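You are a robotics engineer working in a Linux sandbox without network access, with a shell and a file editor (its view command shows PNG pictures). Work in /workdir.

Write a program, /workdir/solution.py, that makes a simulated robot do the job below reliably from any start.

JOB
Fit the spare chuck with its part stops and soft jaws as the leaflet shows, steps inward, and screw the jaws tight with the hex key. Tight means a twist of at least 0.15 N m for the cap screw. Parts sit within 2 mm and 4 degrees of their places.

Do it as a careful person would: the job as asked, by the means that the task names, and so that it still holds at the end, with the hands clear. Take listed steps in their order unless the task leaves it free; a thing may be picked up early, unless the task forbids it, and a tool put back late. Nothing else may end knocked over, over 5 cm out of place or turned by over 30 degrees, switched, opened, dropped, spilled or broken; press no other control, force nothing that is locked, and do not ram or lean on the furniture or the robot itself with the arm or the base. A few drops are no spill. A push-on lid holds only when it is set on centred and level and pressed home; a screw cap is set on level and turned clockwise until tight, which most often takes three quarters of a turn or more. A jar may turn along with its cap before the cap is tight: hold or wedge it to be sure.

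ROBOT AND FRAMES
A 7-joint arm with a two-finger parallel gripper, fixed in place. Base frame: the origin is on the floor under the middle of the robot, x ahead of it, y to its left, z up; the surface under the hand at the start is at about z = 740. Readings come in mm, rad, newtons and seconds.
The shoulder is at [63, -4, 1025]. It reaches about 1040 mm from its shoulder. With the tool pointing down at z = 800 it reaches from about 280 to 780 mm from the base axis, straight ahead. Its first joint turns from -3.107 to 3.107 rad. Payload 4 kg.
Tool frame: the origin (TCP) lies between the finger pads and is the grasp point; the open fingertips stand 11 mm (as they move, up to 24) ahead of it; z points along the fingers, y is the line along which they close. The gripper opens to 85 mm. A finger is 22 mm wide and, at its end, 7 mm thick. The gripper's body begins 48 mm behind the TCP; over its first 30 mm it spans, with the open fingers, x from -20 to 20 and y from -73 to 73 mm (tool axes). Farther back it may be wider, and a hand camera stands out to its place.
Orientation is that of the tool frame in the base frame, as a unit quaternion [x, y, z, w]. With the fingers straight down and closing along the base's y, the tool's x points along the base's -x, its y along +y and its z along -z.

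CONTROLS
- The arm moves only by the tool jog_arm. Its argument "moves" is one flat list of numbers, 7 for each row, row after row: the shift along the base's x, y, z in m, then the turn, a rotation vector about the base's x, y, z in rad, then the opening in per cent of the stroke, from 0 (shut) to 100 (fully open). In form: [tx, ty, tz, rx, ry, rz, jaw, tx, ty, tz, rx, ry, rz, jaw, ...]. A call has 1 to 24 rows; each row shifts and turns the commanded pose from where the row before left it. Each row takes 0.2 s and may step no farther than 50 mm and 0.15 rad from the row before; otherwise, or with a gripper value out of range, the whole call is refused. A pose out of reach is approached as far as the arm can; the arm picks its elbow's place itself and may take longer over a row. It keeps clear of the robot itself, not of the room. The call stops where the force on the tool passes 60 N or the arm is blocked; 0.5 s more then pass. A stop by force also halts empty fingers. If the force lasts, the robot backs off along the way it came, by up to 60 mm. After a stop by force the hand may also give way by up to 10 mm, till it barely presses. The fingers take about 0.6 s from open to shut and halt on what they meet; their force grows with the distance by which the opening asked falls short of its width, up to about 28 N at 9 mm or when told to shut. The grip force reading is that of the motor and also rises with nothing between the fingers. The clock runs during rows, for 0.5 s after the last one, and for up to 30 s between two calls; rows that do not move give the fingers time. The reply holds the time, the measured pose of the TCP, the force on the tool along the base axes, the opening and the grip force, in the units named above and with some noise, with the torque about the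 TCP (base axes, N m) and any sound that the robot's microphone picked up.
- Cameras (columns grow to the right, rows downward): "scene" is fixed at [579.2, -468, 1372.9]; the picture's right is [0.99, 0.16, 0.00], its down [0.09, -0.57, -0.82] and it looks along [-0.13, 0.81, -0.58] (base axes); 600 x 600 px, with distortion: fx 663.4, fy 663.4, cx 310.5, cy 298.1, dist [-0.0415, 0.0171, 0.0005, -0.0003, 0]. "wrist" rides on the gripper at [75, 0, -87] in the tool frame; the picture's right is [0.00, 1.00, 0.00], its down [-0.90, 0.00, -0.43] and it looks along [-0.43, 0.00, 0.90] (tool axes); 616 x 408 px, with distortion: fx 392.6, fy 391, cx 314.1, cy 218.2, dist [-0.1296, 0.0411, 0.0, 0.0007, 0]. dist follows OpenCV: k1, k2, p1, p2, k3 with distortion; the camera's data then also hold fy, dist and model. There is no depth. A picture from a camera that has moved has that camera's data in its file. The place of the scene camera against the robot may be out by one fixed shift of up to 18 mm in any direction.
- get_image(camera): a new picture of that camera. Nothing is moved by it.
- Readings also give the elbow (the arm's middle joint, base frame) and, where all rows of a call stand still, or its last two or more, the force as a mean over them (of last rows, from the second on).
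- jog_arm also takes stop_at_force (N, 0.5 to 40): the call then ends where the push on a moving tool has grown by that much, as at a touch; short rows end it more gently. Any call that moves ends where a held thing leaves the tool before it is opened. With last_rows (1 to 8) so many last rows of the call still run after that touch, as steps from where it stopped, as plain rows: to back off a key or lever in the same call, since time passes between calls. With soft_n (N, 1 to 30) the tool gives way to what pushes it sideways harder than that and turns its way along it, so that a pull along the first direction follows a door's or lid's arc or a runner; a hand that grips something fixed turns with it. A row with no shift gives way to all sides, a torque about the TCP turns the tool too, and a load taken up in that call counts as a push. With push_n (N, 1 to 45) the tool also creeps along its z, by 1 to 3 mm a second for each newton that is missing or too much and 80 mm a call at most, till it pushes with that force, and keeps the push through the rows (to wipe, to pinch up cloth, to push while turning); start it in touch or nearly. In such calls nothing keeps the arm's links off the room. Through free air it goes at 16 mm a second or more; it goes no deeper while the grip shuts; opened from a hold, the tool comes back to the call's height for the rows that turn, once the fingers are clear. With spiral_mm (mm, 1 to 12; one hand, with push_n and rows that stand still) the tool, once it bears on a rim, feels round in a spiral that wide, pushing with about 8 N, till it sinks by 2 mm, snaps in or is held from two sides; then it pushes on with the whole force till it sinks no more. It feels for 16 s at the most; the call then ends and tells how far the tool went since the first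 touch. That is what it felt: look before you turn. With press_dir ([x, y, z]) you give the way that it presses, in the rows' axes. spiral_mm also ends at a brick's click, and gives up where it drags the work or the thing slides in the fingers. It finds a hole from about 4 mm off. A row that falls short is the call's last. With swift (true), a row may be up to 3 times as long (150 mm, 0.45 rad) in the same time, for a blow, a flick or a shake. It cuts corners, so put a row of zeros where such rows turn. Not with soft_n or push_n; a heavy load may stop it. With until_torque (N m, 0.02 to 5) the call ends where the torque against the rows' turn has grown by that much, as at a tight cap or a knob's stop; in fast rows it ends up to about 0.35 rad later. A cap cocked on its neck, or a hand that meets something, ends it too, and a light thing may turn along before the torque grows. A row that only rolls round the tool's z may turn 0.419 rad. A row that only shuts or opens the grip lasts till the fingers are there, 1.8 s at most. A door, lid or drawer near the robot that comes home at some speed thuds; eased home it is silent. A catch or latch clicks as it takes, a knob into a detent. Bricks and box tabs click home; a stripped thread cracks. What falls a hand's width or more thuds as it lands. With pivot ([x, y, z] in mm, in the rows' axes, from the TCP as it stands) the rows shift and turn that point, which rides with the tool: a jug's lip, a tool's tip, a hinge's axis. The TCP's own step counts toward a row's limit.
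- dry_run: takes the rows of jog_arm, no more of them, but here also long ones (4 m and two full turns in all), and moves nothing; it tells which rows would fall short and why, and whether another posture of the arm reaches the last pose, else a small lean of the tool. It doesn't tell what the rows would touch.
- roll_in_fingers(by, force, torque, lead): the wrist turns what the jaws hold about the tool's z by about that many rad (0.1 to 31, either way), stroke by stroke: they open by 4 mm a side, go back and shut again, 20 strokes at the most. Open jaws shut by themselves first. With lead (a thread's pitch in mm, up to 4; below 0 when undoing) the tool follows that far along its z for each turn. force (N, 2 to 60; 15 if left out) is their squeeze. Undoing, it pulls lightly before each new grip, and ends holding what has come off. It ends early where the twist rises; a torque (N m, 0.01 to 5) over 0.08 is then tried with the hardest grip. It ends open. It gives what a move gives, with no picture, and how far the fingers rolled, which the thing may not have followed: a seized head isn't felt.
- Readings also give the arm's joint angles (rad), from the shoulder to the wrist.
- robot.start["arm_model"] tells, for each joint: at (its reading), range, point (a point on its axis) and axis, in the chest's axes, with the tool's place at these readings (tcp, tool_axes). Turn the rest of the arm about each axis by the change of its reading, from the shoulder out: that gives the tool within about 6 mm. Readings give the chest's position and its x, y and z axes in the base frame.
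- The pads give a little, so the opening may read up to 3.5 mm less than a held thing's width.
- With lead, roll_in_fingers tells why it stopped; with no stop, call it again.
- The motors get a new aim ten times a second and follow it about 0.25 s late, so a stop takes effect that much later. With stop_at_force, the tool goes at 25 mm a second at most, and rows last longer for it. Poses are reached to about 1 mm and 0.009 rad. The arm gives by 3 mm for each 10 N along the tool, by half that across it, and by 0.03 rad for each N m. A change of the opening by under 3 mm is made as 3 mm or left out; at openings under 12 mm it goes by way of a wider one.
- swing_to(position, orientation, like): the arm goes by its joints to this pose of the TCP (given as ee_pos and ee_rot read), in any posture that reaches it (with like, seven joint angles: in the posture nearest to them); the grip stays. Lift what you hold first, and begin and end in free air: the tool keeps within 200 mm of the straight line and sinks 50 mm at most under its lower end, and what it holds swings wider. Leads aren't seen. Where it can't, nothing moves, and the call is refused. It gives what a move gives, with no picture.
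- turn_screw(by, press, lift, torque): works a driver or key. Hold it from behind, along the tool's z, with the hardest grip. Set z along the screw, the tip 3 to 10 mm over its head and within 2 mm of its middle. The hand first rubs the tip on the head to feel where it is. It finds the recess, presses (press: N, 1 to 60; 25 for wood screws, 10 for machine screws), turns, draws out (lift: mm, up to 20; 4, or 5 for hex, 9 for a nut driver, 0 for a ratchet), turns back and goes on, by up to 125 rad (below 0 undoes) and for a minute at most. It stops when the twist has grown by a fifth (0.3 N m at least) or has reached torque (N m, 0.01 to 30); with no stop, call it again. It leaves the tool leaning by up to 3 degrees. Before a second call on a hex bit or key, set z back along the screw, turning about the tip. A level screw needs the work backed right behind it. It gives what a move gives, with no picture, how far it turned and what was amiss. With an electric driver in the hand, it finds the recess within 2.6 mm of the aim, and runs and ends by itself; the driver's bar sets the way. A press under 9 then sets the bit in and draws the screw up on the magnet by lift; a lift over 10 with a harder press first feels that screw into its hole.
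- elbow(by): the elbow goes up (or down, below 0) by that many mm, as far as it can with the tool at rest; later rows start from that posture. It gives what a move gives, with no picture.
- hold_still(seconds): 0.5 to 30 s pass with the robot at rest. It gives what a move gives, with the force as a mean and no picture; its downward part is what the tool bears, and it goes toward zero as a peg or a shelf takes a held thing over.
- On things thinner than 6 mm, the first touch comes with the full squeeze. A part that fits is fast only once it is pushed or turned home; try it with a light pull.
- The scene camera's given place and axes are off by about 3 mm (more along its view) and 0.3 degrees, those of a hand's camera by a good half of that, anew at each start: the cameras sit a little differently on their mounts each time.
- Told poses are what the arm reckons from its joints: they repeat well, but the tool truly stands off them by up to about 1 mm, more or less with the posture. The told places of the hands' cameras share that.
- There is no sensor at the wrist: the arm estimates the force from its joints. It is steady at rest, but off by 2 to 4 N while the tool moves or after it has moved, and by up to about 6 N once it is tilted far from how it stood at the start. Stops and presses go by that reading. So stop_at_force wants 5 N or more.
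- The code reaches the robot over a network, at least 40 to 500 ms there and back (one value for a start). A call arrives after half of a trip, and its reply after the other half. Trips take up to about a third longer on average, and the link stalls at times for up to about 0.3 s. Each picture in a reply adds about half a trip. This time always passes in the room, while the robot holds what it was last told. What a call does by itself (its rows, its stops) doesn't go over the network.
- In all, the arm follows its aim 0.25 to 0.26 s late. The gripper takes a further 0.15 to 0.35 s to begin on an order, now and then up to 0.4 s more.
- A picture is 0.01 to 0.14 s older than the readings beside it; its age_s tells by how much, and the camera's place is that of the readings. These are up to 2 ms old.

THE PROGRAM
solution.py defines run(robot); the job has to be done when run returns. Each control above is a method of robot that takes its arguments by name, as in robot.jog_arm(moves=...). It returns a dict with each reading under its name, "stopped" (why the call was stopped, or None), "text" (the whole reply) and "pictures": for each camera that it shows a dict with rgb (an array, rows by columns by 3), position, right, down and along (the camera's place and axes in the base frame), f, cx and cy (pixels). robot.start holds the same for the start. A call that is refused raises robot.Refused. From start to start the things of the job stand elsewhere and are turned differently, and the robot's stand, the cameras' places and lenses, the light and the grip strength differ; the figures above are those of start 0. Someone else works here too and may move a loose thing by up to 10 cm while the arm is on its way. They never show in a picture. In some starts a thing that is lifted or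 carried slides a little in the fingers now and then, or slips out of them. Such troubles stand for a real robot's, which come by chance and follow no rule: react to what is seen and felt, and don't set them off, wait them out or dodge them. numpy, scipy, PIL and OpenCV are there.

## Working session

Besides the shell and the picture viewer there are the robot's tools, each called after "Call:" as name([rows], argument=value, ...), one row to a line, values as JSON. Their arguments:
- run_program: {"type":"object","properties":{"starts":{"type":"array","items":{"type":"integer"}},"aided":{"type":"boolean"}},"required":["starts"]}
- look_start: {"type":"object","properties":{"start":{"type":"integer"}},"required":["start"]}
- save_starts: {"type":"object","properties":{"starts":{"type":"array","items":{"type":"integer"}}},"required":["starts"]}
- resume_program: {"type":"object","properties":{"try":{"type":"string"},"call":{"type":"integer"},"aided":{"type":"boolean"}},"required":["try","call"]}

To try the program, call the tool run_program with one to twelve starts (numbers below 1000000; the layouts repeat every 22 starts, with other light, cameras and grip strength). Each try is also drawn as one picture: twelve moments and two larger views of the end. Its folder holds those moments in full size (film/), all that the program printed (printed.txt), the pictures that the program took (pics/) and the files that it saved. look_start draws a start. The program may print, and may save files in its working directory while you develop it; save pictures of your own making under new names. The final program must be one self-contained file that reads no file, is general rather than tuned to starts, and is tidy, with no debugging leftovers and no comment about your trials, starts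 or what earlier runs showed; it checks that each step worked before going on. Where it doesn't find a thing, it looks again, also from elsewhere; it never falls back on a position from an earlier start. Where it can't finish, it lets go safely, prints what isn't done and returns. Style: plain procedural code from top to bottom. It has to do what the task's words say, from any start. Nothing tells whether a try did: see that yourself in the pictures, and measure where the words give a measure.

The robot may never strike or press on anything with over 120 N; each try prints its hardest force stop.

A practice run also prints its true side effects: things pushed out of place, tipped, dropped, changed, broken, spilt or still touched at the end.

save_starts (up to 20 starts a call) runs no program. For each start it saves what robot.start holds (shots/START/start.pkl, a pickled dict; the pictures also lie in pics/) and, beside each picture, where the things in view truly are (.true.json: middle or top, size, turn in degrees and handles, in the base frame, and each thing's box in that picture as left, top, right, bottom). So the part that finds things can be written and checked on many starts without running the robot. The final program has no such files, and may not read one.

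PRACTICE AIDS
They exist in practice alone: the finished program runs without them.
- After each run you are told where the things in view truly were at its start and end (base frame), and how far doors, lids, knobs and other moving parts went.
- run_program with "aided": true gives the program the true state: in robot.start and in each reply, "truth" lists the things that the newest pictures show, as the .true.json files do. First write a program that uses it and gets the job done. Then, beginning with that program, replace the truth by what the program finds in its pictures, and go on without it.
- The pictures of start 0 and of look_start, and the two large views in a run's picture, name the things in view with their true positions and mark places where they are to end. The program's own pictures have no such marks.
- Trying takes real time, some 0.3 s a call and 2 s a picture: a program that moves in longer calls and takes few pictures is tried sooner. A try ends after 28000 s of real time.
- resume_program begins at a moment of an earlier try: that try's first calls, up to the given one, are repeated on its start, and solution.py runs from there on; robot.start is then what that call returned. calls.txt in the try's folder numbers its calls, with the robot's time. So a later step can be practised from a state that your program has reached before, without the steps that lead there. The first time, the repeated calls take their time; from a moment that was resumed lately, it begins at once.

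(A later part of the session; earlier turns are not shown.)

```bash
cd /workdir && ls dev tmp | head -100 && wc -l dev/*.py && cat mk.sh && cat dev/p0_head.py dev/p1_geometry.py
```

```text
dev:
base.py
kin0.py
p0_head.py
p1_geometry.py
p2_vision.py
p3_find.py
p3_tumble.py
p4_arm.py
p5_survey.py
p6_plan.py
p7_handle.py
p8_screw.py
p9_job.py
vis.py
z_debug.py

tmp:
a.png
b.png
ba.pkl
ba.py
c.png
cal.pkl
col.py
dev_old1
dev_old2
lib.py
m_scene0.png
m_scene1.png
m_scene2.png
m_scene3.png
m_wrist0.png
m_wrist1.png
m_wrist2.png
m_wrist3.png
mont.py
o1.txt
o2.txt
replay.py
rp
show.py
sl.py
t1.py
t10.py
t11.py
t12.py
t13.py
t14.py
t15.py
t16.py
t17.py
t18.py
t19.py
t2.py
t20.py
t21.py
t22.py
t23.py
t3.py
t30.py
t31.py
t32.py
t33.py
t34.py
t35.py
t36.py
t37.py
t38.py
t39.py
t4.py
t40.py
t41.py
t42.py
t5.py
t6.py
t7.py
t8.py
t9.py
tumble.py
variant
x1.py
x2.py
x3.py
xdrop.py
xh.py
   56 dev/base.py
   27 dev/kin0.py
   12 dev/p0_head.py
  194 dev/p1_geometry.py
  318 dev/p2_vision.py
  160 dev/p3_find.py
  138 dev/p3_tumble.py
  208 dev/p4_arm.py
   72 dev/p5_survey.py
  196 dev/p6_plan.py
  262 dev/p7_handle.py
   92 dev/p8_screw.py
   86 dev/p9_job.py
   31 dev/vis.py
   52 dev/z_debug.py
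 1904 total
#!/bin/sh
cat dev/p*_*.py dev/z_debug.py $1 > solution.py; python -m py_compile solution.py
"""Fit the spare chuck: part stops, soft jaws (steps inward), cap screws, then tighten with the hex key.

Lengths are in mm and angles in rad. A pose is a 4 x 4 matrix in the base frame. A thing is a dict
with its kind and its pose T. The dict `job` carries the robot and all that is known of the table.
"""
from functools import lru_cache

import cv2
import numpy as np
from scipy.optimize import linear_sum_assignment
from scipy.spatial.transform import Rotation


# ---------------------------------------------------------------- geometry

UP = np.array([0.0, 0.0, 1.0])
FLAT = np.array([1.0, 1.0, 0.0])


def unit(v):
    return v / np.maximum(np.linalg.norm(v, axis=-1, keepdims=True), 1e-9)


def wrap(a):
    return (a + np.pi) % (2 * np.pi) - np.pi


def ramp(x, low, high):
    return np.clip((x - low) / (high - low), 0, 1)


def heading(a):
    return np.array([np.cos(a), np.sin(a), 0.0])


def bearing(v):
    return np.arctan2(v[1], v[0])


def rot_y(a):
    c, s = np.cos(a), np.sin(a)
    return np.array([[c, 0, s], [0, 1.0, 0], [-s, 0, c]])


def rot_z(a):
    c, s = np.cos(a), np.sin(a)
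    return np.array([[c, -s, 0], [s, c, 0], [0, 0, 1.0]])


def rot(vector):
    return cv2.Rodrigues(np.array(vector, float))[0]


def rot_vector(R):
    return Rotation.from_matrix(R).as_rotvec()


def turn_between(a, b):
    return rot_vector(b[:3, :3] @ a[:3, :3].T)


def frame(p, R=np.eye(3)):
    T = np.eye(4)
    T[:3, :3], T[:3, 3] = R, p
    return T


def inverse(T):
    return frame(-T[:3, :3].T @ T[:3, 3], T[:3, :3].T)


def apply(T, points):
    return np.asarray(points, float) @ T[:3, :3].T + T[:3, 3]


def shifted(T, by):
    return frame(T[:3, 3] + by, T[:3, :3])


def backed(T, by):
    return shifted(T, -by * T[:3, 2])


def apart(a, b):
    """The level distance between two poses."""
    return np.linalg.norm(a[:2, 3] - b[:2, 3])


def apart_in_space(a, b):
    return np.linalg.norm(a[:3, 3] - b[:3, 3])


def hand_axes(yaw, lean=0.0):
    """The tool pointing down with its x along yaw, its tip then swung toward that way by lean."""
    return rot_z(yaw) @ np.diag([1.0, -1.0, -1.0]) @ rot_y(lean)


def adjust(misses, spread, noise, start=0.0):
    """Robust least squares for small corrections that are expected within spread of zero."""
    spread = np.array(spread, float)
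    x = start / spread
    slope = (np.array([misses(x * spread + step) for step in 0.01 * np.diag(spread)]) - misses(x * spread)).T * 100
    for _ in range(4):
        miss = misses(x * spread)
        weight = 0.15 / (noise ** 2 + miss ** 2)
        x -= np.linalg.solve(slope.T @ (weight[:, None] * slope) + np.eye(len(x)), slope.T @ (weight * miss) + x)
    return x * spread


# ---------------------------------------------------------------- shapes

# A shape's parts are (form, middle x y z, half size x y z). Stops, screws and the key have their
# origin at the tip, a jaw has its step toward -x, the chuck has its origin on its face.
BOX, ROD, ROUNDED = range(3)
SHAPES = {
    'stop': [(ROD, 0, 0, 6.5, 4.9, 4.9, 6.5), (ROD, 0, 0, 27, 7.9, 7.9, 14)],
    'screw': [(ROD, 0, 0, 17.5, 3.7, 3.7, 17.5), (ROD, 0, 0, 39, 6.5, 6.5, 4)],
    'jaw': [(BOX, -21.5, 0, 10, 6.5, 13, 10), (BOX, 6.5, 0, 15, 21.5, 13, 15)],
    'key': [(ROD, 0, 0, 38, 3.4, 3.4, 38), (ROUNDED, 0, 0, 85.5, 34.4, 7.7, 9.5)],
    'key block': [(BOX, 0, 0, 23, 36, 36, 23)],
    'stop block': [(BOX, 0, 0, 11, 66, 20, 11)],
    'screw block': [(BOX, 0, 0, 13, 66, 20, 13)],
    'chuck': [(ROD, 0, 0, -24.5, 80, 80, 24.5), (BOX, 0, 0, -55, 85, 85, 6), (BOX, 0, 0, -54, 12, 108, 7)],
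    'master jaw': [(BOX, 52.5, 0, 2.5, 26.5, 15, 2.5), (BOX, 35.5, 0, 7, 8.2, 3.7, 1.5), (BOX, 70, 0, 7, 3.7, 14, 1.5)],
    'leaflet': [(BOX, 50, 0, 152, 50, 212, 152)],
    'wall': [(BOX, 100, 0, 500, 100, 1500, 500)],
}
# How the corners of each form are cut back: not at all, by a chamfer, by a round.
INSETS = {BOX: np.zeros((1, 3)), ROD: np.array([[1, 1, 0], [0, 0, 1]]),
          ROUNDED: 4 - 4 * unit(np.array(list(np.ndindex(3, 3, 3)))[1:])}
CHUCK_HEIGHT, RECESS = 61.0, (ROD, 0, 0, -18, 18.5, 18.5, 2)
THIRDS = [frame([0, 0, 0], rot_z(k * 2 * np.pi / 3)) for k in range(3)]


@lru_cache(maxsize=None)
def corners(part):
    """Points whose convex hull is that part."""
    turns = np.arange(24) * np.pi / 12
    ring = np.c_[np.cos(turns), np.sin(turns)] if part[0] == ROD else np.array([[1, 1], [-1, 1], [-1, -1], [1, -1]])
    ends = np.vstack([np.c_[ring, np.full(len(ring), z)] for z in (-1, 1)])
    return (ends[:, None] * (part[4:] - INSETS[part[0]])).reshape(-1, 3) + part[1:4]


def all_corners(kind):
    return np.vstack([corners(part) for part in SHAPES[kind]])


@lru_cache(maxsize=None)
def centre_of(kind):
    return (all_corners(kind).min(0) + all_corners(kind).max(0)) / 2


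def middle(thing):
    return apply(thing['T'], centre_of(thing['kind']))


def solids(things):
    """The boxes and cylinders of these things, stacked for distance()."""
    poses = np.array([t['T'] @ frame(part[1:4]) for t in things for part in SHAPES[t['kind']]]).reshape(-1, 4, 4)
    parts = np.array([part for t in things for part in SHAPES[t['kind']]], float).reshape(-1, 7)
    return poses, parts[:, 0] == ROD, parts[:, 4:]


def distance(solid, points):
    """Each point's distance from the nearest solid, negative inside, 40 at the most."""
    poses, is_round, half = solid
    points = np.ascontiguousarray(points.T)
    extent = (np.abs(poses[:, :3, :3]) @ half[:, :, None])[..., 0]
    near = (np.maximum(points.min(1) - poses[:, :3, 3], poses[:, :3, 3] - points.max(1)) - extent).max(1) < 40
    nearest = np.full(points.shape[1], 40.0)
    for T, rod, (a, b, c) in zip(poses[near], is_round[near], half[near]):
        x, y, z = np.abs(T[:3, :3].T @ (points - T[:3, 3:]))
        x, y, z = (np.sqrt(x * x + y * y) - a, -np.inf, z - c) if rod else (x - a, y - b, z - c)
        outside = np.sqrt(np.maximum(x, 0) ** 2 + np.maximum(y, 0) ** 2 + np.maximum(z, 0) ** 2)
        nearest = np.minimum(nearest, outside + np.minimum(np.maximum(np.maximum(x, y), z), 0))
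    return nearest


@lru_cache(maxsize=None)
def skin(part, spacing):
    """Points all over the surface of a box or cylinder."""
    half = np.array(part[4:], float)
    grid = np.meshgrid(*[np.linspace(-1, 1, int(2 * h / spacing) + 2) for h in half])
    points = np.stack(grid, -1).reshape(-1, 3)
    points = points[np.abs(points).max(1) > 0.999]
    if part[0] == ROD:
        points[:, :2] = unit(points[:, :2]) * np.abs(points[:, :2]).max(1, keepdims=True)
    return points * half + part[1:4]


def finger_tip(opening):
    """How far the fingertips stand ahead of the TCP."""
    return np.sqrt(57.15 ** 2 - (opening / 2 - 5.8) ** 2) - 32.85


def finger_parts(opening):
    """The fingers and their links as boxes in the tool frame."""
    tip = finger_tip(opening)
    # half width, from and to outward of the pad's face, from and to behind the tip
    boxes = [(11, 0, 7.6, 0, 38), (9, 7.5, 14.5, 9, 39), (12, 14, 22, 31, 44), (14, 14, 33, 42, 70 + tip), (19.5, 1, 14, 38, 70 + tip)]
    return [(BOX, 0, side * (opening + y0 + y1) / 2, tip - (z0 + z1) / 2, x, (y1 - y0) / 2, (z1 - z0) / 2)
            for side in (1, -1) for x, y0, y1, z0, z1 in boxes]


HAND_BODY = [(BOX, 0, 0, -68, 22, 48, 22), (ROD, 0, 0, -115, 44, 44, 35), (ROD, 0, 0, -255, 52, 52, 105),
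             (BOX, -43, 0, -97, 14, 19, 26), (BOX, 79, 0, -94, 22, 17, 19), (BOX, 50, 0, -145, 35, 51, 38)]
```

```bash
cd /workdir && cat dev/p2_vision.py dev/p3_find.py dev/p3_tumble.py
```

```text
# ---------------------------------------------------------------- pictures

MOUNT = frame([75, 0, -87], np.array([[0, -0.9023, -0.4311], [1, 0, 0], [0, -0.4311, 0.9023]]))
LAYER_SCALE = 4096
# For each colour: the layers in which its outline is sought, with the weights of a rise and a fall outward.
CONTRASTS = {'black': [('grey', 1, 0.8)], 'bright': [('tan', 1, 0), ('grey', 0.3, 0.6)],
             'red': [('unred', 1, 0)], 'blue': [('tan', 1, 0)]}
COLOURS = {'stop': ('black', 'black'), 'screw': ('black', 'black'), 'jaw': ('bright', 'bright'), 'key': ('black', 'red'),
           'key block': ('blue',), 'stop block': ('blue',), 'screw block': ('blue',)}


def project(pic, points, pose=None):
    pose = pic['pose'] if pose is None else pose
    q = (points - pose[:3, 3]) @ pose[:3, :3]
    depth = np.maximum(q[..., 2], 1.0)
    x, y = np.clip(q[..., 0] / depth, -3, 3), np.clip(q[..., 1] / depth, -3, 3)
    k1, k2, p1, p2, k3 = pic['dist']
    r2 = np.minimum(x * x + y * y, 1.5)
    bend = 1 + r2 * (k1 + r2 * (k2 + r2 * k3))
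    bent = [x * bend + 2 * p1 * x * y + p2 * (r2 + 2 * x * x), y * bend + p1 * (r2 + 2 * y * y) + 2 * p2 * x * y]
    return np.stack(bent, -1) * pic['focus'] + pic['centre']


def sample(layer, uv):
    if uv.size == 0:
        return np.zeros(uv.shape[:-1])
    grid = uv.astype(np.float32).reshape(len(uv), -1, 2)
    return cv2.remap(layer, grid, None, cv2.INTER_LINEAR).reshape(uv.shape[:-1]) / np.float32(LAYER_SCALE)


def blur(layer, sigma):
    return cv2.GaussianBlur(layer, (0, 0), sigma)


def paint_hull(layer, uv, value):
    cv2.fillConvexPoly(layer, cv2.convexHull(np.round(uv * 16).astype(np.int32)), value, shift=4)


def develop(shot, trim=np.eye(4), opening=None):
    """A camera's picture with its pose and lens, and colour layers measured against the bare table."""
    u, _, vt = np.linalg.svd(np.c_[shot['right'], shot['down'], shot['along']])
    told = frame(shot['position'], u @ vt)
    pic = {'told': told, 'pose': told @ trim, 'focus': np.array([shot['f'], shot.get('fy', shot['f'])]),
           'centre': np.array([shot['cx'], shot['cy']]), 'dist': shot.get('dist', [0] * 5)}
    rgb = np.asarray(shot['rgb'], np.float32)
    clear = np.zeros(rgb.shape[:2], np.float32)
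    clear[3:-3, 3:-3] = 1
    if opening is not None:
        for part in finger_parts(opening):
            paint_hull(clear, project(pic, corners(part), MOUNT @ trim), 0)
        clear = cv2.erode(clear, np.ones((7, 7)))
    soft = blur(rgb, 0.7)
    logs, light = np.log(soft + 6), np.log(soft.mean(2) + 6)
    warm, rosy = logs[..., 0] - logs[..., 2], logs[..., 0] - logs[..., 1]
    wood = (warm > 0.3) & (warm < 0.9) & (rosy > 0.08) & (rosy < 0.45) & (light > 4)
    usual = [np.median(a[wood]) for a in (light, warm, rosy)] if wood.sum() > 2000 else [4.95, 0.5, 0.22]
    shade, warm, rosy = light - usual[0], warm - usual[1], rosy - usual[2]
    level = np.exp(usual[0])
    cold, dark = ramp(-warm, 0.15, 0.33), ramp(-shade, 0.65, 1.05)
    blue, red = ramp(-warm, 0.8, 1.05), ramp(rosy, 0.25, 0.5)
    plain = (1 - blue) * (1 - red)
    layers = {'open': clear, 'shade': shade, 'warm': warm, 'grey': rgb.mean(2) / level, 'blue': blue, 'red': red,
              'tan': (soft[..., 0] * np.exp(-usual[1]) - soft[..., 2]) / level * 1.5,
              'unred': (soft[..., 1] - soft[..., 0] * np.exp(-usual[2])) / level,
              'wood': (1 - cold) * (1 - dark) * plain * clear,
              'black': np.maximum(cold, dark) * plain * ramp(-shade, -0.1, 0.3) * clear,
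              'bright': cold * plain * ramp(shade, -0.7, -0.35),
              'handle': cv2.dilate(blur(red, 1.0), np.ones((3, 3)))}
    return dict(pic, **{name: (layer * LAYER_SCALE).astype(np.int16) for name, layer in layers.items()})


def trace(pic, contrasts, uv, normals, reach):
    """The steepest step along each normal within reach pixels: its offset and its height."""
    steps = np.arange(-reach - 1, reach + 1.01, 0.5)
    line = uv[:, None] + steps[:, None] * normals[:, None]
    side = (normals @ [[0, 1], [-1, 0]])[:, None]
    rise = 0
    for layer, up, down in contrasts:
        profile = sum(sample(pic[layer], line + k * side) for k in (-1, 0, 1)) / 3
        change = profile[:, 2:] - profile[:, :-2]
        rise = rise + np.maximum(up * change, -down * change)
    k = (rise * (1 - 0.4 * (steps[1:-1] / reach) ** 2))[:, 1:-1].argmax(1) + 1
    before, peak, after = (rise[np.arange(len(k)), k + i] for i in (-1, 0, 1))
    between = np.clip(0.25 * (before - after) / np.minimum(before - 2 * peak + after, -1e-6), -0.5, 0.5)
    return steps[k + 1] + between, peak


def in_sight(pic, points, solid):
    """Which points lie in the picture, with neither a finger nor one of these solids before them."""
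    if len(points) == 0:
        return np.zeros(0, bool)
    ways = unit(pic['pose'][:3, 3] - points)[:, None] * np.r_[4:40:4, 40:110:9][:, None] + points[:, None]
    blocked = distance(solid, ways.reshape(-1, 3)).reshape(len(points), -1).min(1) < 0.8
    return (sample(pic['open'], project(pic, points)) > 0.99) & ~blocked


def outline(pic, thing):
    """For each part, points on the thing's outline (of a box: on its upper face) and their outward normals."""
    hulls = []
    for part in SHAPES[thing['kind']]:
        points = apply(thing['T'], corners(part))
        if part[0] == BOX:
            points = points[np.argsort(points[:, 2])[4:]]
        uv = project(pic, points)
        order = cv2.convexHull(uv.astype(np.float32), clockwise=False, returnPoints=False).ravel()
        sides = np.roll(uv[order], -1, 0) - uv[order]
        hulls.append((points[order], uv[order], np.linalg.norm(sides, axis=1), unit(sides) @ [[0, -1], [1, 0]]))
    found = []
    for i, (points, uv, lengths, normals) in enumerate(hulls):
        ends = np.cumsum(lengths)
        along = np.arange(1.0, ends[-1], max(2.0, ends[-1] / 120))
        k = np.searchsorted(ends, along)
        back = ((ends[k] - along) / lengths[k])[:, None]
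        spots = points[k] * back + np.roll(points, -1, 0)[k] * (1 - back)
        keep = np.full(len(spots), True)
        for _, other, _, outward in hulls[:i] + hulls[i + 1:]:
            keep &= ((project(pic, spots)[:, None] - other) * outward).sum(2).max(1) > 1.0
        found.append((spots[keep], normals[k][keep]))
    return found


def edges(pic, thing, solid, reach):
    """A thing's visible edge points and what the picture shows at them."""
    if thing['kind'] == 'chuck':
        return chuck_marks(pic, thing['T'], solid, reach)
    rows, total = [], 0
    for (points, normals), colour in zip(outline(pic, thing), COLOURS[thing['kind']]):
        seen = in_sight(pic, points, solid)
        if colour != 'red':
            seen &= sample(pic['handle'], project(pic, points)) < 0.5
        points, normals, total = points[seen], normals[seen], total + len(seen)
        uv = project(pic, points)
        offset, rise = trace(pic, CONTRASTS[colour], uv, normals, reach)
        rows.append((points, normals, uv + offset[:, None] * normals, offset, rise, sample(pic[colour], uv - 2.5 * normals)))
    mark = dict(zip(('points', 'normals', 'uv', 'offset', 'rise', 'filled'), map(np.concatenate, zip(*rows))))
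    return dict(mark, pic=pic, share=len(mark['points']) / max(total, 1))


def edge_misses(mark, points, pose=None):
    good = mark['rise'] > 0.035
    return ((project(mark['pic'], points[good], pose) - mark['uv'][good]) * mark['normals'][good]).sum(1)


def fit(thing, pics, solid, spread, reaches, axes=None):
    """The thing moved onto its edges in the pictures. spread: how far it may shift and turn in the frame axes."""
    axes = frame(middle(thing)) if axes is None else axes
    first, change = thing['T'], np.zeros(6)

    def pose(x):
        return axes @ frame(x[:3], rot(x[3:])) @ inverse(axes) @ first

    for reach in reaches:
        marks = [edges(pic, thing, solid, reach) for pic in pics]
        undo = inverse(thing['T'])

        def misses(x):
            return np.concatenate([edge_misses(mark, apply(pose(x) @ undo, mark['points'])) for mark in marks])

        change = adjust(misses, np.array(spread) + 1e-6, max(reach / 5, 0.5), change)
        thing = dict(thing, T=pose(change))
    return thing


def agreement(thing, pics, solid):
    """How well the pictures show the thing there (0 to 1), and how many whole views of it they add up to."""
    marks = [edges(pic, thing, solid, 3) for pic in pics]
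    offset, rise, filled = (np.concatenate([m[name] for m in marks]) for name in ('offset', 'rise', 'filled'))
    if len(offset) == 0:
        return 0.0, 0.0
    hits = ramp(rise, 0.02, 0.06) * ramp(-np.abs(offset), -2.0, -0.8)
    return float(hits.mean() * ramp(filled.mean(), 0.2, 0.75)), sum(mark['share'] for mark in marks)


# ---------------------------------------------------------------- the chuck and the hand camera

def plan_grid(pic, area, z):
    """Where the cells of a level map at height z lie in the picture. area: x0, y0, cell size, columns, rows."""
    x0, y0, cell, columns, rows = area
    x, y = np.meshgrid(*[start + cell * np.arange(n, dtype=np.float32) for start, n in ((x0, columns), (y0, rows))])
    points = np.dstack([x, y, np.full(x.shape, z)]).astype(np.float32)
    return project(pic, points, pic['pose'].astype(np.float32)).astype(np.float32)


def peaks(score_at, turns, area, least, radius, most):
    """The best local maxima over the maps that score_at gives for these turns, as (score, x, y, turn)."""
    x0, y0, cell, columns, rows = area
    best, which = np.zeros((2, rows, columns), np.float32)
    for turn in turns:
        score = score_at(turn)
        which[score > best] = turn
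        best = np.maximum(best, score)
    top = (best >= cv2.dilate(best, np.ones((2 * int(radius / cell) + 1,) * 2))) & (best > least)
    return sorted(((best[j, i], x0 + i * cell, y0 + j * cell, float(which[j, i])) for j, i in np.argwhere(top)),
                  reverse=True)[:most]


def chuck_guesses(pic, z):
    """Poses at which the picture shows something like a bright face with three dark bars, the best first."""
    area = (-600.0, -1000.0, 2.5, 680, 800)
    uv = plan_grid(pic, area, z)
    seen = sample(pic['open'], uv) > 0.99
    if not seen.any():
        return []
    view = sample(pic['shade'], uv)
    view[~seen] = view[seen].mean()
    x, y = np.meshgrid(*[np.arange(-31, 32) * 2.5] * 2)
    ring = ((np.hypot(x, y) < 74) & (np.hypot(x, y) > 20)).astype(np.float32)
    ring /= ring.sum()
    contrast = np.sqrt(np.maximum(cv2.filter2D(view ** 2, -1, ring) - cv2.filter2D(view, -1, ring) ** 2, 0) + 0.01)

    def score_at(turn):
        face = np.ones(x.shape)
        for a in turn + np.arange(3) * 2 * np.pi / 3:
            u, w = x * np.cos(a) + y * np.sin(a), np.abs(y * np.cos(a) - x * np.sin(a))
            face[((u > 26) & (w < 14.5)) | (np.hypot(u + 35, w) < 5)] = 0
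            face[((u > 27) & (u < 44) & (w < 4)) | ((u > 66) & (w < 14))] = 0.6
        face -= (face * ring).sum()
        return cv2.filter2D(view, -1, face * ring / np.sqrt((face ** 2 * ring).sum())) / contrast * seen

    return [frame([px, py, z], rot_z(turn))
            for _, px, py, turn in peaks(score_at, np.radians(np.arange(0, 120, 6)), area, 0.35, 75, 4)]


def straight(a, b, outward, count, sign):
    """Edge model rows: point, direction along, direction outward, and whether outside is brighter."""
    share = (np.arange(count)[:, None] + 0.5) / count
    rest = np.r_[unit(np.subtract(b, a, dtype=float)), outward, sign]
    return np.c_[np.array(a) * (1 - share) + np.array(b) * share, np.tile(rest, (count, 1))]


def rectangle(x0, x1, y, z, counts, sign):
    return np.vstack([straight([x0 + 1.5, s * y, z], [x1 - 1.5, s * y, z], [0, s, 0], counts[0], sign) for s in (1, -1)]
                     + [straight([x, 1.5 - y, z], [x, y - 1.5, z], [s, 0, 0], counts[1], sign)
                        for x, s in ((x0, -1), (x1, 1))])


def arc(x, radius, z, turns, sign):
    out = np.c_[np.cos(turns), np.sin(turns), 0 * turns]
    return np.c_[out * radius + [x, 0, z], np.cross(UP, out), out, np.full(len(turns), sign)]


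def chuck_edges():
    master = rectangle(26, 79, 15, 5.06, (16, 8), 1)
    third = np.vstack([arc(0, 80.1, -1.2, np.radians(np.linspace(20, 100, 24)), -1),
                       arc(-35.06, 5.26, -0.5, np.arange(12) * np.pi / 6, 1), master[master[:, 0] < 66],
                       rectangle(27.4, 43.75, 3.73, 8.5, (7, 3), -1), rectangle(66.4, 73.85, 13.8, 8.5, (3, 12), -1)])
    return np.vstack([np.c_[third[:, :9] @ np.kron(np.eye(3), T[:3, :3].T), third[:, 9]] for T in THIRDS])


def open_finger_edges():
    x, tip, y, outer = 9.6, 9.6, 41.9, 50.2
    return np.vstack([row for s in (1, -1) for row in (
        straight([-8, s * y, tip], [8, s * y, tip], [0, 0, 1], 10, 1),
        straight([-x, s * y, tip - 3], [-x, s * y, tip - 25], [-1, 0, 0], 12, 1),
        straight([x, s * (y + 1.5), tip], [x, s * (outer - 1.5), tip], [0, 0, 1], 5, 1),
        straight([x, s * outer, tip - 2], [x, s * outer, tip - 9], [0, s, 0], 5, 1))])


def model_marks(pic, model, T, reach, pose=None):
    """What the picture shows at the rows of an edge model that stands at T."""
    points = apply(T, model[:, :3])
    uv = project(pic, points, pose)
    along, outward = (project(pic, points + 0.2 * model[:, k:k + 3] @ T[:3, :3].T, pose) - uv for k in (3, 6))
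    normals = unit(along) @ [[0, 1], [-1, 0]]
    normals *= np.sign((normals * outward).sum(1) * model[:, 9])[:, None]
    offset, rise = trace(pic, [('grey', 1, 0)], uv, normals, reach)
    return {'pic': pic, 'points': points, 'normals': normals, 'uv': uv + offset[:, None] * normals,
            'offset': offset, 'rise': rise, 'filled': np.ones(len(uv)), 'share': min(len(uv) / 100, 1)}


def chuck_marks(pic, chuck, solid, reach):
    """The chuck's edges whose side walls are hidden from the camera, and the rims of its holes."""
    model = chuck_edges()
    away = ((apply(inverse(chuck), pic['pose'][:3, 3]) - model[:, :3]) * model[:, 6:9]).sum(1) < 0
    usable = (away | (model[:, 2] == -0.5)) & in_sight(pic, apply(chuck, model[:, :3]), solid)
    return model_marks(pic, model[usable], chuck, reach)


def calibrate(chuck, trim, pics, reaches):
    """The chuck's pose and the hand camera's offset on its mount that best suit these pictures,
    which were taken with the fingers wide open."""
    for reach in reaches:
        for pic in pics:
            pic['pose'] = pic['told'] @ trim
        faces = [chuck_marks(pic, chuck, solids([]), reach) for pic in pics]
        fingers = [model_marks(pic, open_finger_edges(), np.eye(4), max(reach, 4), MOUNT @ trim) for pic in pics]
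        start = np.r_[0, 0, 0, 0, trim[:3, 3], rot_vector(trim[:3, :3])]

        def poses(x):
            return chuck @ frame(x[:3], rot_z(x[3])), frame(x[4:7], rot(x[7:]))

        def misses(x):
            T, offset = poses(x)
            motion = T @ inverse(chuck)
            return np.concatenate([edge_misses(m, apply(motion, m['points']), m['pic']['told'] @ offset) for m in faces]
< truncated lines 298-363 >
... if points[:, 2].max() > z + 2 and thing['kind'] != 'leaflet':
                    paint_hull(clear, project(pic, np.maximum(points, [-np.inf, -np.inf, z])), 0)
        uv = plan_grid(pic, area, z)
        seen = (sample(clear, uv) > 0.99).astype(np.float32)
        field = field + seen * edge_field([sample(pic['shade'], uv), 1.3 * sample(pic['warm'], uv)], 0.05)
        filled, count = filled + seen * sample(pic[filling], uv), count + seen
    return field / np.maximum(count, 1.3), filled / np.maximum(count, 1.3)


def stencil(thing, cell, size):
    """A thing seen from straight above, on a small map centred on the origin."""
    mask = np.zeros((4 * size, 4 * size), np.float32)
    for part in SHAPES[thing['kind']]:
        paint_hull(mask, apply(thing['T'], corners(part))[:, :2] * 4 / cell + 2 * size - 0.5, 1)
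    return cv2.resize(mask, (size, size), interpolation=cv2.INTER_AREA)


def guesses(kind, turn, floor, pics, area, known):
    """Poses at which the pictures show something with the top view of this kind, resting so."""
    points = apply(resting(kind, turn, floor * UP)['T'], all_corners(kind))
    lying = kind in LYING and abs(turn[2, 2]) < 0.5
    field, filled = plan_maps(pics, area, points[:, 2].mean() if lying else points[:, 2].max(), COLOURS[kind][-1], known)
    size = 2 * int(np.hypot(*points[:, :2].T).max() / area[2]) + 7

    def score_at(yaw):
        mask = stencil(resting(kind, rot_z(yaw) @ turn, floor * UP), area[2], size)
        rim = edge_field([blur(mask, 0.7)], 0.3)
        edged = cv2.filter2D(field.real, -1, rim.real) + cv2.filter2D(field.imag, -1, rim.imag)
        return np.maximum(edged, 0) / np.abs(rim).sum() * cv2.filter2D(filled, -1, mask / mask.sum())

    yaws = np.arange(36 if lying else 1 if kind in ('stop', 'screw') else 18) * np.pi / 18
    return [resting(kind, rot_z(yaw + flip) @ turn, np.array([x, y, floor]))
            for _, x, y, yaw in peaks(score_at, yaws, area, 0.13, 8, 2 * COUNTS[kind] + 2)
            for flip in ([0, np.pi] if kind == 'jaw' else [0])]


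def clash(thing, solid):
    """How deep a thing reaches into the solids, leaving out the half that may stand in a hole."""
    points = np.vstack([skin(part, 6) for part in SHAPES[thing['kind']]])
    upper = points[points[:, 2] > points[:, 2].max() / 2]
    core = [upper.mean(0), SHAPES[thing['kind']][-1][1:4]]
    return max(-distance(solid, apply(thing['T'], upper)).min(), 5 - distance(solid, apply(thing['T'], core)).min())


def on_table(job, points, margin=0.0):
    return all(cv2.pointPolygonTest(job['table'], (float(p[0]), float(p[1])), True) > margin
               for p in np.reshape(points, (-1, 3)))


def find(job, pics, kinds, area, known, rests=RESTS):
    """The things of these kinds that the pictures show in the area, besides the known ones."""
    solid = solids(known)
    seen = []
    for kind in kinds:
        for turn, floors in rests[kind]:
            for floor in floors:
                for thing in guesses(kind, turn, job['top'] + floor, pics, area, known):
                    foot = middle(thing) * FLAT + (job['top'] + floor) * UP
                    borne = floor == 0 or kind == 'key' or distance(solid, foot[None])[0] < 6
                    if not borne or not on_table(job, foot) or clash(thing, solid) > 6:
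                        continue
                    tilt = 0.03 if kind == 'key' else 0
                    thing = fit(thing, pics, solid, [4, 4, 0, tilt, tilt, 0.15], (6, 4, 3))
                    score, views = agreement(thing, pics, solid)
                    seen.append(dict(thing, score=score * min(1.0, 0.4 + 0.4 * views)))
    found = []
    for thing in sorted(seen, key=lambda t: -t['score']):
        count = sum(other['kind'] == thing['kind'] for other in known + found)
        if thing['score'] > 0.45 and count < COUNTS[thing['kind']] and clash(thing, solids(known + found)) < 2.5:
            found.append(thing)
    return found


def table_outline(pics, chuck, top):
    """The outline of the wooden top that the chuck stands on, as far as the pictures show it."""
    area = x0, y0, cell, _, _ = area_round([chuck[:3, 3]], 800, 5.0)
    grids = [(pic, plan_grid(pic, area, top)) for pic in pics]
    wood = sum(sample(pic['wood'], uv) for pic, uv in grids)
    wood /= np.maximum(sum(sample(pic['open'], uv) for pic, uv in grids), 0.9)
    solid = cv2.morphologyEx((wood > 0.6).astype(np.uint8), cv2.MORPH_OPEN, np.ones((5, 5)))
    _, labels = cv2.connectedComponents(solid)
    middle_cell = int(800 / cell)
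    near = labels[middle_cell - 40:middle_cell + 40, middle_cell - 40:middle_cell + 40]
    cells = np.argwhere(np.isin(labels, near[near > 0]))[:, ::-1]
    return cv2.convexHull((cells * cell + [x0, y0]).astype(np.float32))


def find_leaflet(pics, chuck, top):
    """A list with the leaflet's board, which leans back from a straight lower edge behind the chuck."""
    area = area_round([apply(chuck, [230, 0, 0])], 500, 4.0)
    grids = [(pic, plan_grid(pic, area, top)) for pic in pics]
    wood = np.max([sample(pic['wood'], uv) for pic, uv in grids], 0)
    board = np.max([sample(pic['open'], uv) for pic, uv in grids], 0) * (1 - 2 * wood)
    x, y = np.meshgrid(*[np.arange(-65, 66) * 4.0] * 2)

    def score_at(yaw):
        u, w = x * np.cos(yaw) + y * np.sin(yaw), np.abs(y * np.cos(yaw) - x * np.sin(yaw))
        band = ((np.abs(u) < 20) & (w < 240)) * np.where((u > 0) & (w < 210), 1.0, -1.0)
        score = np.minimum(*[cv2.filter2D(board, -1, band * side / side.sum()) for side in (band > 0, band < 0)])
        return (score + cv2.filter2D(board, -1, band / np.abs(band).sum())) / 2

    yaws = bearing(chuck[:3, 0]) + np.radians(np.arange(-30, 31, 2))
    poses = [frame([px, py, top], rot_z(yaw) @ rot_y(0.52)) for _, px, py, yaw in peaks(score_at, yaws, area, 0.3, 60, 6)]
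    return [{'kind': 'leaflet', 'T': T} for T in poses if 80 < apply(inverse(chuck), T[:3, 3])[0] < 380][:1]


def chuck_things(chuck):
    return [{'kind': 'chuck', 'T': chuck}] + [{'kind': 'master jaw', 'T': chuck @ third} for third in THIRDS]


def find_all(job, pics, known, points, margin):
    """All loose things within the margin of these points: the large ones first, as they hide the small ones."""
    found = []
    for kinds, cell in ((BLOCKS, 3.0), (['key', 'jaw'], 2.0), (['stop', 'screw'], 1.5)):
        found += find(job, pics, kinds, area_round(points, margin, cell), known + found)
    return found


# ---------------------------------------------------------------- finding a thing that has tumbled

# The 24 ways to turn a box onto a face, and the rounds of the search: poses kept, tries for each, blur, step.
FACES = np.array(sorted(Rotation.create_group('O').as_matrix(), key=np.trace, reverse=True))
ROUNDS = [(400, 12, 2.2, 3.0), (100, 25, 1.3, 2.0), (30, 50, 0.7, 1.2), (14, 60, 0.7, 0.6)]


@lru_cache(maxsize=None)
def wire_model(kind):
    """Rows along a kind's edges, about its middle: a point, the stretch of edge that it stands for,
    the normals of the two faces there, and for a rod's sides the offset across the line of sight."""
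    rows = []
    for part, other in zip(SHAPES[kind], SHAPES[kind][::-1]):
        centre, half, own = np.array(part[1:4]), np.array(part[4:]), []
        for along, a, b in [np.roll(np.eye(3), k, 0) for k in ([1] if part[0] == ROD else range(3))]:
            count = int(half @ along / 4.5) + 1
            stretch = 2 * along * half / count
            for p in centre + stretch * (np.arange(count)[:, None] - (count - 1) / 2):
                if part[0] == ROD:
                    own += [np.r_[p, stretch, a, -a, s * half[0]] for s in (1, -1)]
                else:
                    own += [np.r_[p + half * (s * a + t * b), stretch, s * a, t * b, 0] for s in (1, -1) for t in (1, -1)]
        if part[0] == ROD:
            own += [np.r_[centre + half * (out + s * UP), np.cross(UP, out) * half * np.pi / 3, out, s * UP, 0]
                    for s in (1, -1) for out in map(heading, np.arange(6) * np.pi / 3)]
        rows += [row for row in own if max(np.abs(row[:3] - other[1:4]) - other[4:]) > 0.1]
    return (np.array(rows) - np.r_[centre_of(kind), np.zeros(10)]).astype(np.float32)


def relief(job, area):
    """A map of how high the known things stand, with the recess in the middle of the chuck."""
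    x0, y0, cell, columns, rows = area
    heights = np.full((rows, columns), job['top'], np.float32)
    hulls = [apply(thing['T'], corners(part)) for thing in job['things'] for part in SHAPES[thing['kind']]
             if thing['kind'] not in ('leaflet', 'wall')]
    for points in sorted(hulls, key=lambda points: points[:, 2].max()) + [apply(job['chuck']['T'], corners(RECESS))]:
        paint_hull(heights, (points[:, :2] - (x0, y0)) / cell, points[:, 2].max())
    return cv2.erode(heights, np.ones((3, 3)))


def cells(layer, area, spots):
    """A map's values at these spots, which are given as x + iy."""
    x0, y0, cell, columns, rows = area
    i = np.clip((spots.real - x0) / cell + 0.5, 0, columns - 1).astype(np.int32)
    return layer.take(i + columns * np.clip((spots.imag - y0) / cell + 0.5, 0, rows - 1).astype(np.int32))


def hovering(kind, turns, places, heights, area):
    """How far a thing stays above the relief, for many poses of its middle at once."""
    hull = np.vstack([skin(part, 14) for part in SHAPES[kind]]) - centre_of(kind)
    points = turns.astype(np.float32) @ hull.T.astype(np.float32) + places[:, :, None].astype(np.float32)
    return (points[:, 2] - cells(heights, area, points[:, 0] + 1j * points[:, 1])).min(1)


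def edge_views(pics, area, z, softness):
    """For each picture: the camera's place, and its blurred edge directions on a level map at height z."""
    views = []
    for pic in pics:
        uv = plan_grid(pic, area, z)
        field = edge_field([sample(pic['shade'], uv), 0.7 * sample(pic['warm'], uv)], 0.025)
        field *= sample(pic['open'], uv) > 0.99
        real, imag = (blur(a, softness) - 0.7 * blur(a, 2.5 * softness + 1) for a in (field.real, field.imag))
        views.append({'eye': pic['pose'][:3, 3].astype(np.float32), 'area': area, 'z': np.float32(z),
                      'field': ((real + 1j * imag) * np.hypot(1, softness / 1.3)).astype(np.complex64)})
    return views


def wire_scores(kind, turns, places, views):
    """How well a thing's edges agree with the views, for many poses of its middle at once."""
    model, R, total = wire_model(kind).T, turns.astype(np.float32), 0
    for view in views:
        eye = view['eye']
        ray = places.astype(np.float32) - eye
        slope, drop = ((ray[:, 0] + 1j * ray[:, 1]) / ray[:, 2])[:, None], view['z'] - eye[2]
        onto_map = (R[:, 0] + 1j * R[:, 1] - slope * R[:, 2]) * (drop / ray[:, 2:])
        back = -np.einsum('nij,ni->nj', R, ray)
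        side = (onto_map[:, 0] * back[:, 1] - onto_map[:, 1] * back[:, 0]) / (np.hypot(back[:, 0], back[:, 1]) + 1e-3)
        offset = (onto_map @ model[:3] + side[:, None] * model[12]) * (1 / (1 + R[:, 2] / ray[:, 2:] @ model[:3]))
        found = cells(view['field'], view['area'], np.complex64(eye[0] + 1j * eye[1]) + slope * drop + offset)
        stretch = onto_map @ model[3:6]
        length, shown = np.abs(stretch) + 1e-3, np.maximum(back @ model[6:9], back @ model[9:12]) >= 0
        total -= (shown * (found * (stretch * stretch).conj()).real / length).sum(1) / (shown * length).sum(1)
    return total / len(views)


def tumbles(job, kind, pics, spot, margin):
    """Poses near the spot, in any turn, that suit the pictures: many are tried, and the best of them refined."""
    random, area, count = job['random'], area_round([spot], margin + 70, 1.0), 2000
    heights, views = relief(job, area), edge_views(pics, area, spot[2], ROUNDS[0][2])
    batches = []
    for _ in range(int(margin ** 2 / 70) + 20):
        tilts = random.normal(size=(count, 3)) * FLAT * random.choice([0.03, 0.2, 0.5], (count, 1))
        turns = Rotation.from_rotvec(UP * random.uniform(-np.pi, np.pi, (count, 1))) * Rotation.from_rotvec(tilts)
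        turns = turns.as_matrix() @ FACES[random.integers(24, size=count)]
        places = spot + random.uniform(-margin, margin, (count, 3))
        places[:, 2] -= hovering(kind, turns, places, heights, area) + random.choice([0, 0, 0, 4], count)
        scores = wire_scores(kind, turns, places, views)
        best = np.argsort(-scores)[:100]
        batches.append((turns[best], places[best], scores[best]))
    turns, places, scores = map(np.concatenate, zip(*batches))
    for keep, tries, softness, step in ROUNDS:
        best = np.argsort(-scores)
        first = np.unique(np.round(np.c_[places / 10, turns[:, :, 2]][best]), axis=0, return_index=True)[1]
        best, views = best[np.sort(first)[:keep]], edge_views(pics, area, spot[2], softness)
        turns, places, count = turns[best], places[best], len(best) * tries
        for _ in range(4):
            changed = np.arange(count) % tries > 0
            moves = random.normal(size=(count, 6)) * random.uniform(0.2, 1, (count, 1)) * step * changed[:, None]
            flips = FACES[random.integers(24, size=count) * (random.random(count) < 0.15) * changed]
            turns = Rotation.from_rotvec(moves[:, 3:] / 17).as_matrix() @ np.repeat(turns, tries, 0) @ flips
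            places = np.repeat(places, tries, 0) + moves[:, :3]
            scores = wire_scores(kind, turns, places, views)
            scores -= 0.15 * ramp(np.abs(hovering(kind, turns, places, heights, area) + 2), 5, 15)
            best = scores.reshape(-1, tries).argmax(1) + np.arange(0, count, tries)
            turns, places, scores = turns[best], places[best], scores[best]
    return [{'kind': kind, 'T': frame(p, R) @ frame(-centre_of(kind))} for p, R in zip(places, turns)]


def flipped(thing):
    """The thing turned end for end and, a jaw, rolled onto its other sides."""
    about = frame(centre_of(thing['kind']))
    turns = [R for R in FACES if abs(R[0, 0]) > 0.5] if thing['kind'] == 'jaw' else [np.eye(3), rot_y(np.pi)]
    return [dict(thing, T=thing['T'] @ about @ frame(0, R) @ inverse(about)) for R in turns]


def ranked(job, things, pics):
    """These guesses fitted to the pictures and scored, the best first. A thing that is truly there scores near 1."""
    solid, found = obstacles(job), []
    for thing in things:
        thing = fit(thing, pics, solid, [1.5, 1.5, 1.5, 0.06, 0.06, 0.06], (5, 3, 3))
        (score, views), spot = agreement(thing, pics, solid), middle(thing)
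        wires = wire_scores(thing['kind'], thing['T'][None, :3, :3], spot[None],
                            edge_views(pics, area_round([spot], 75, 1.0), spot[2], 0.7))[0]
        if clash(thing, solids([other for other in job['things'] if other is not job['chuck']])) < 4.5:
            found.append(dict(thing, score=wires + 0.6 * score * min(views, 1)))
    return sorted(found, key=lambda thing: -thing['score'])
```

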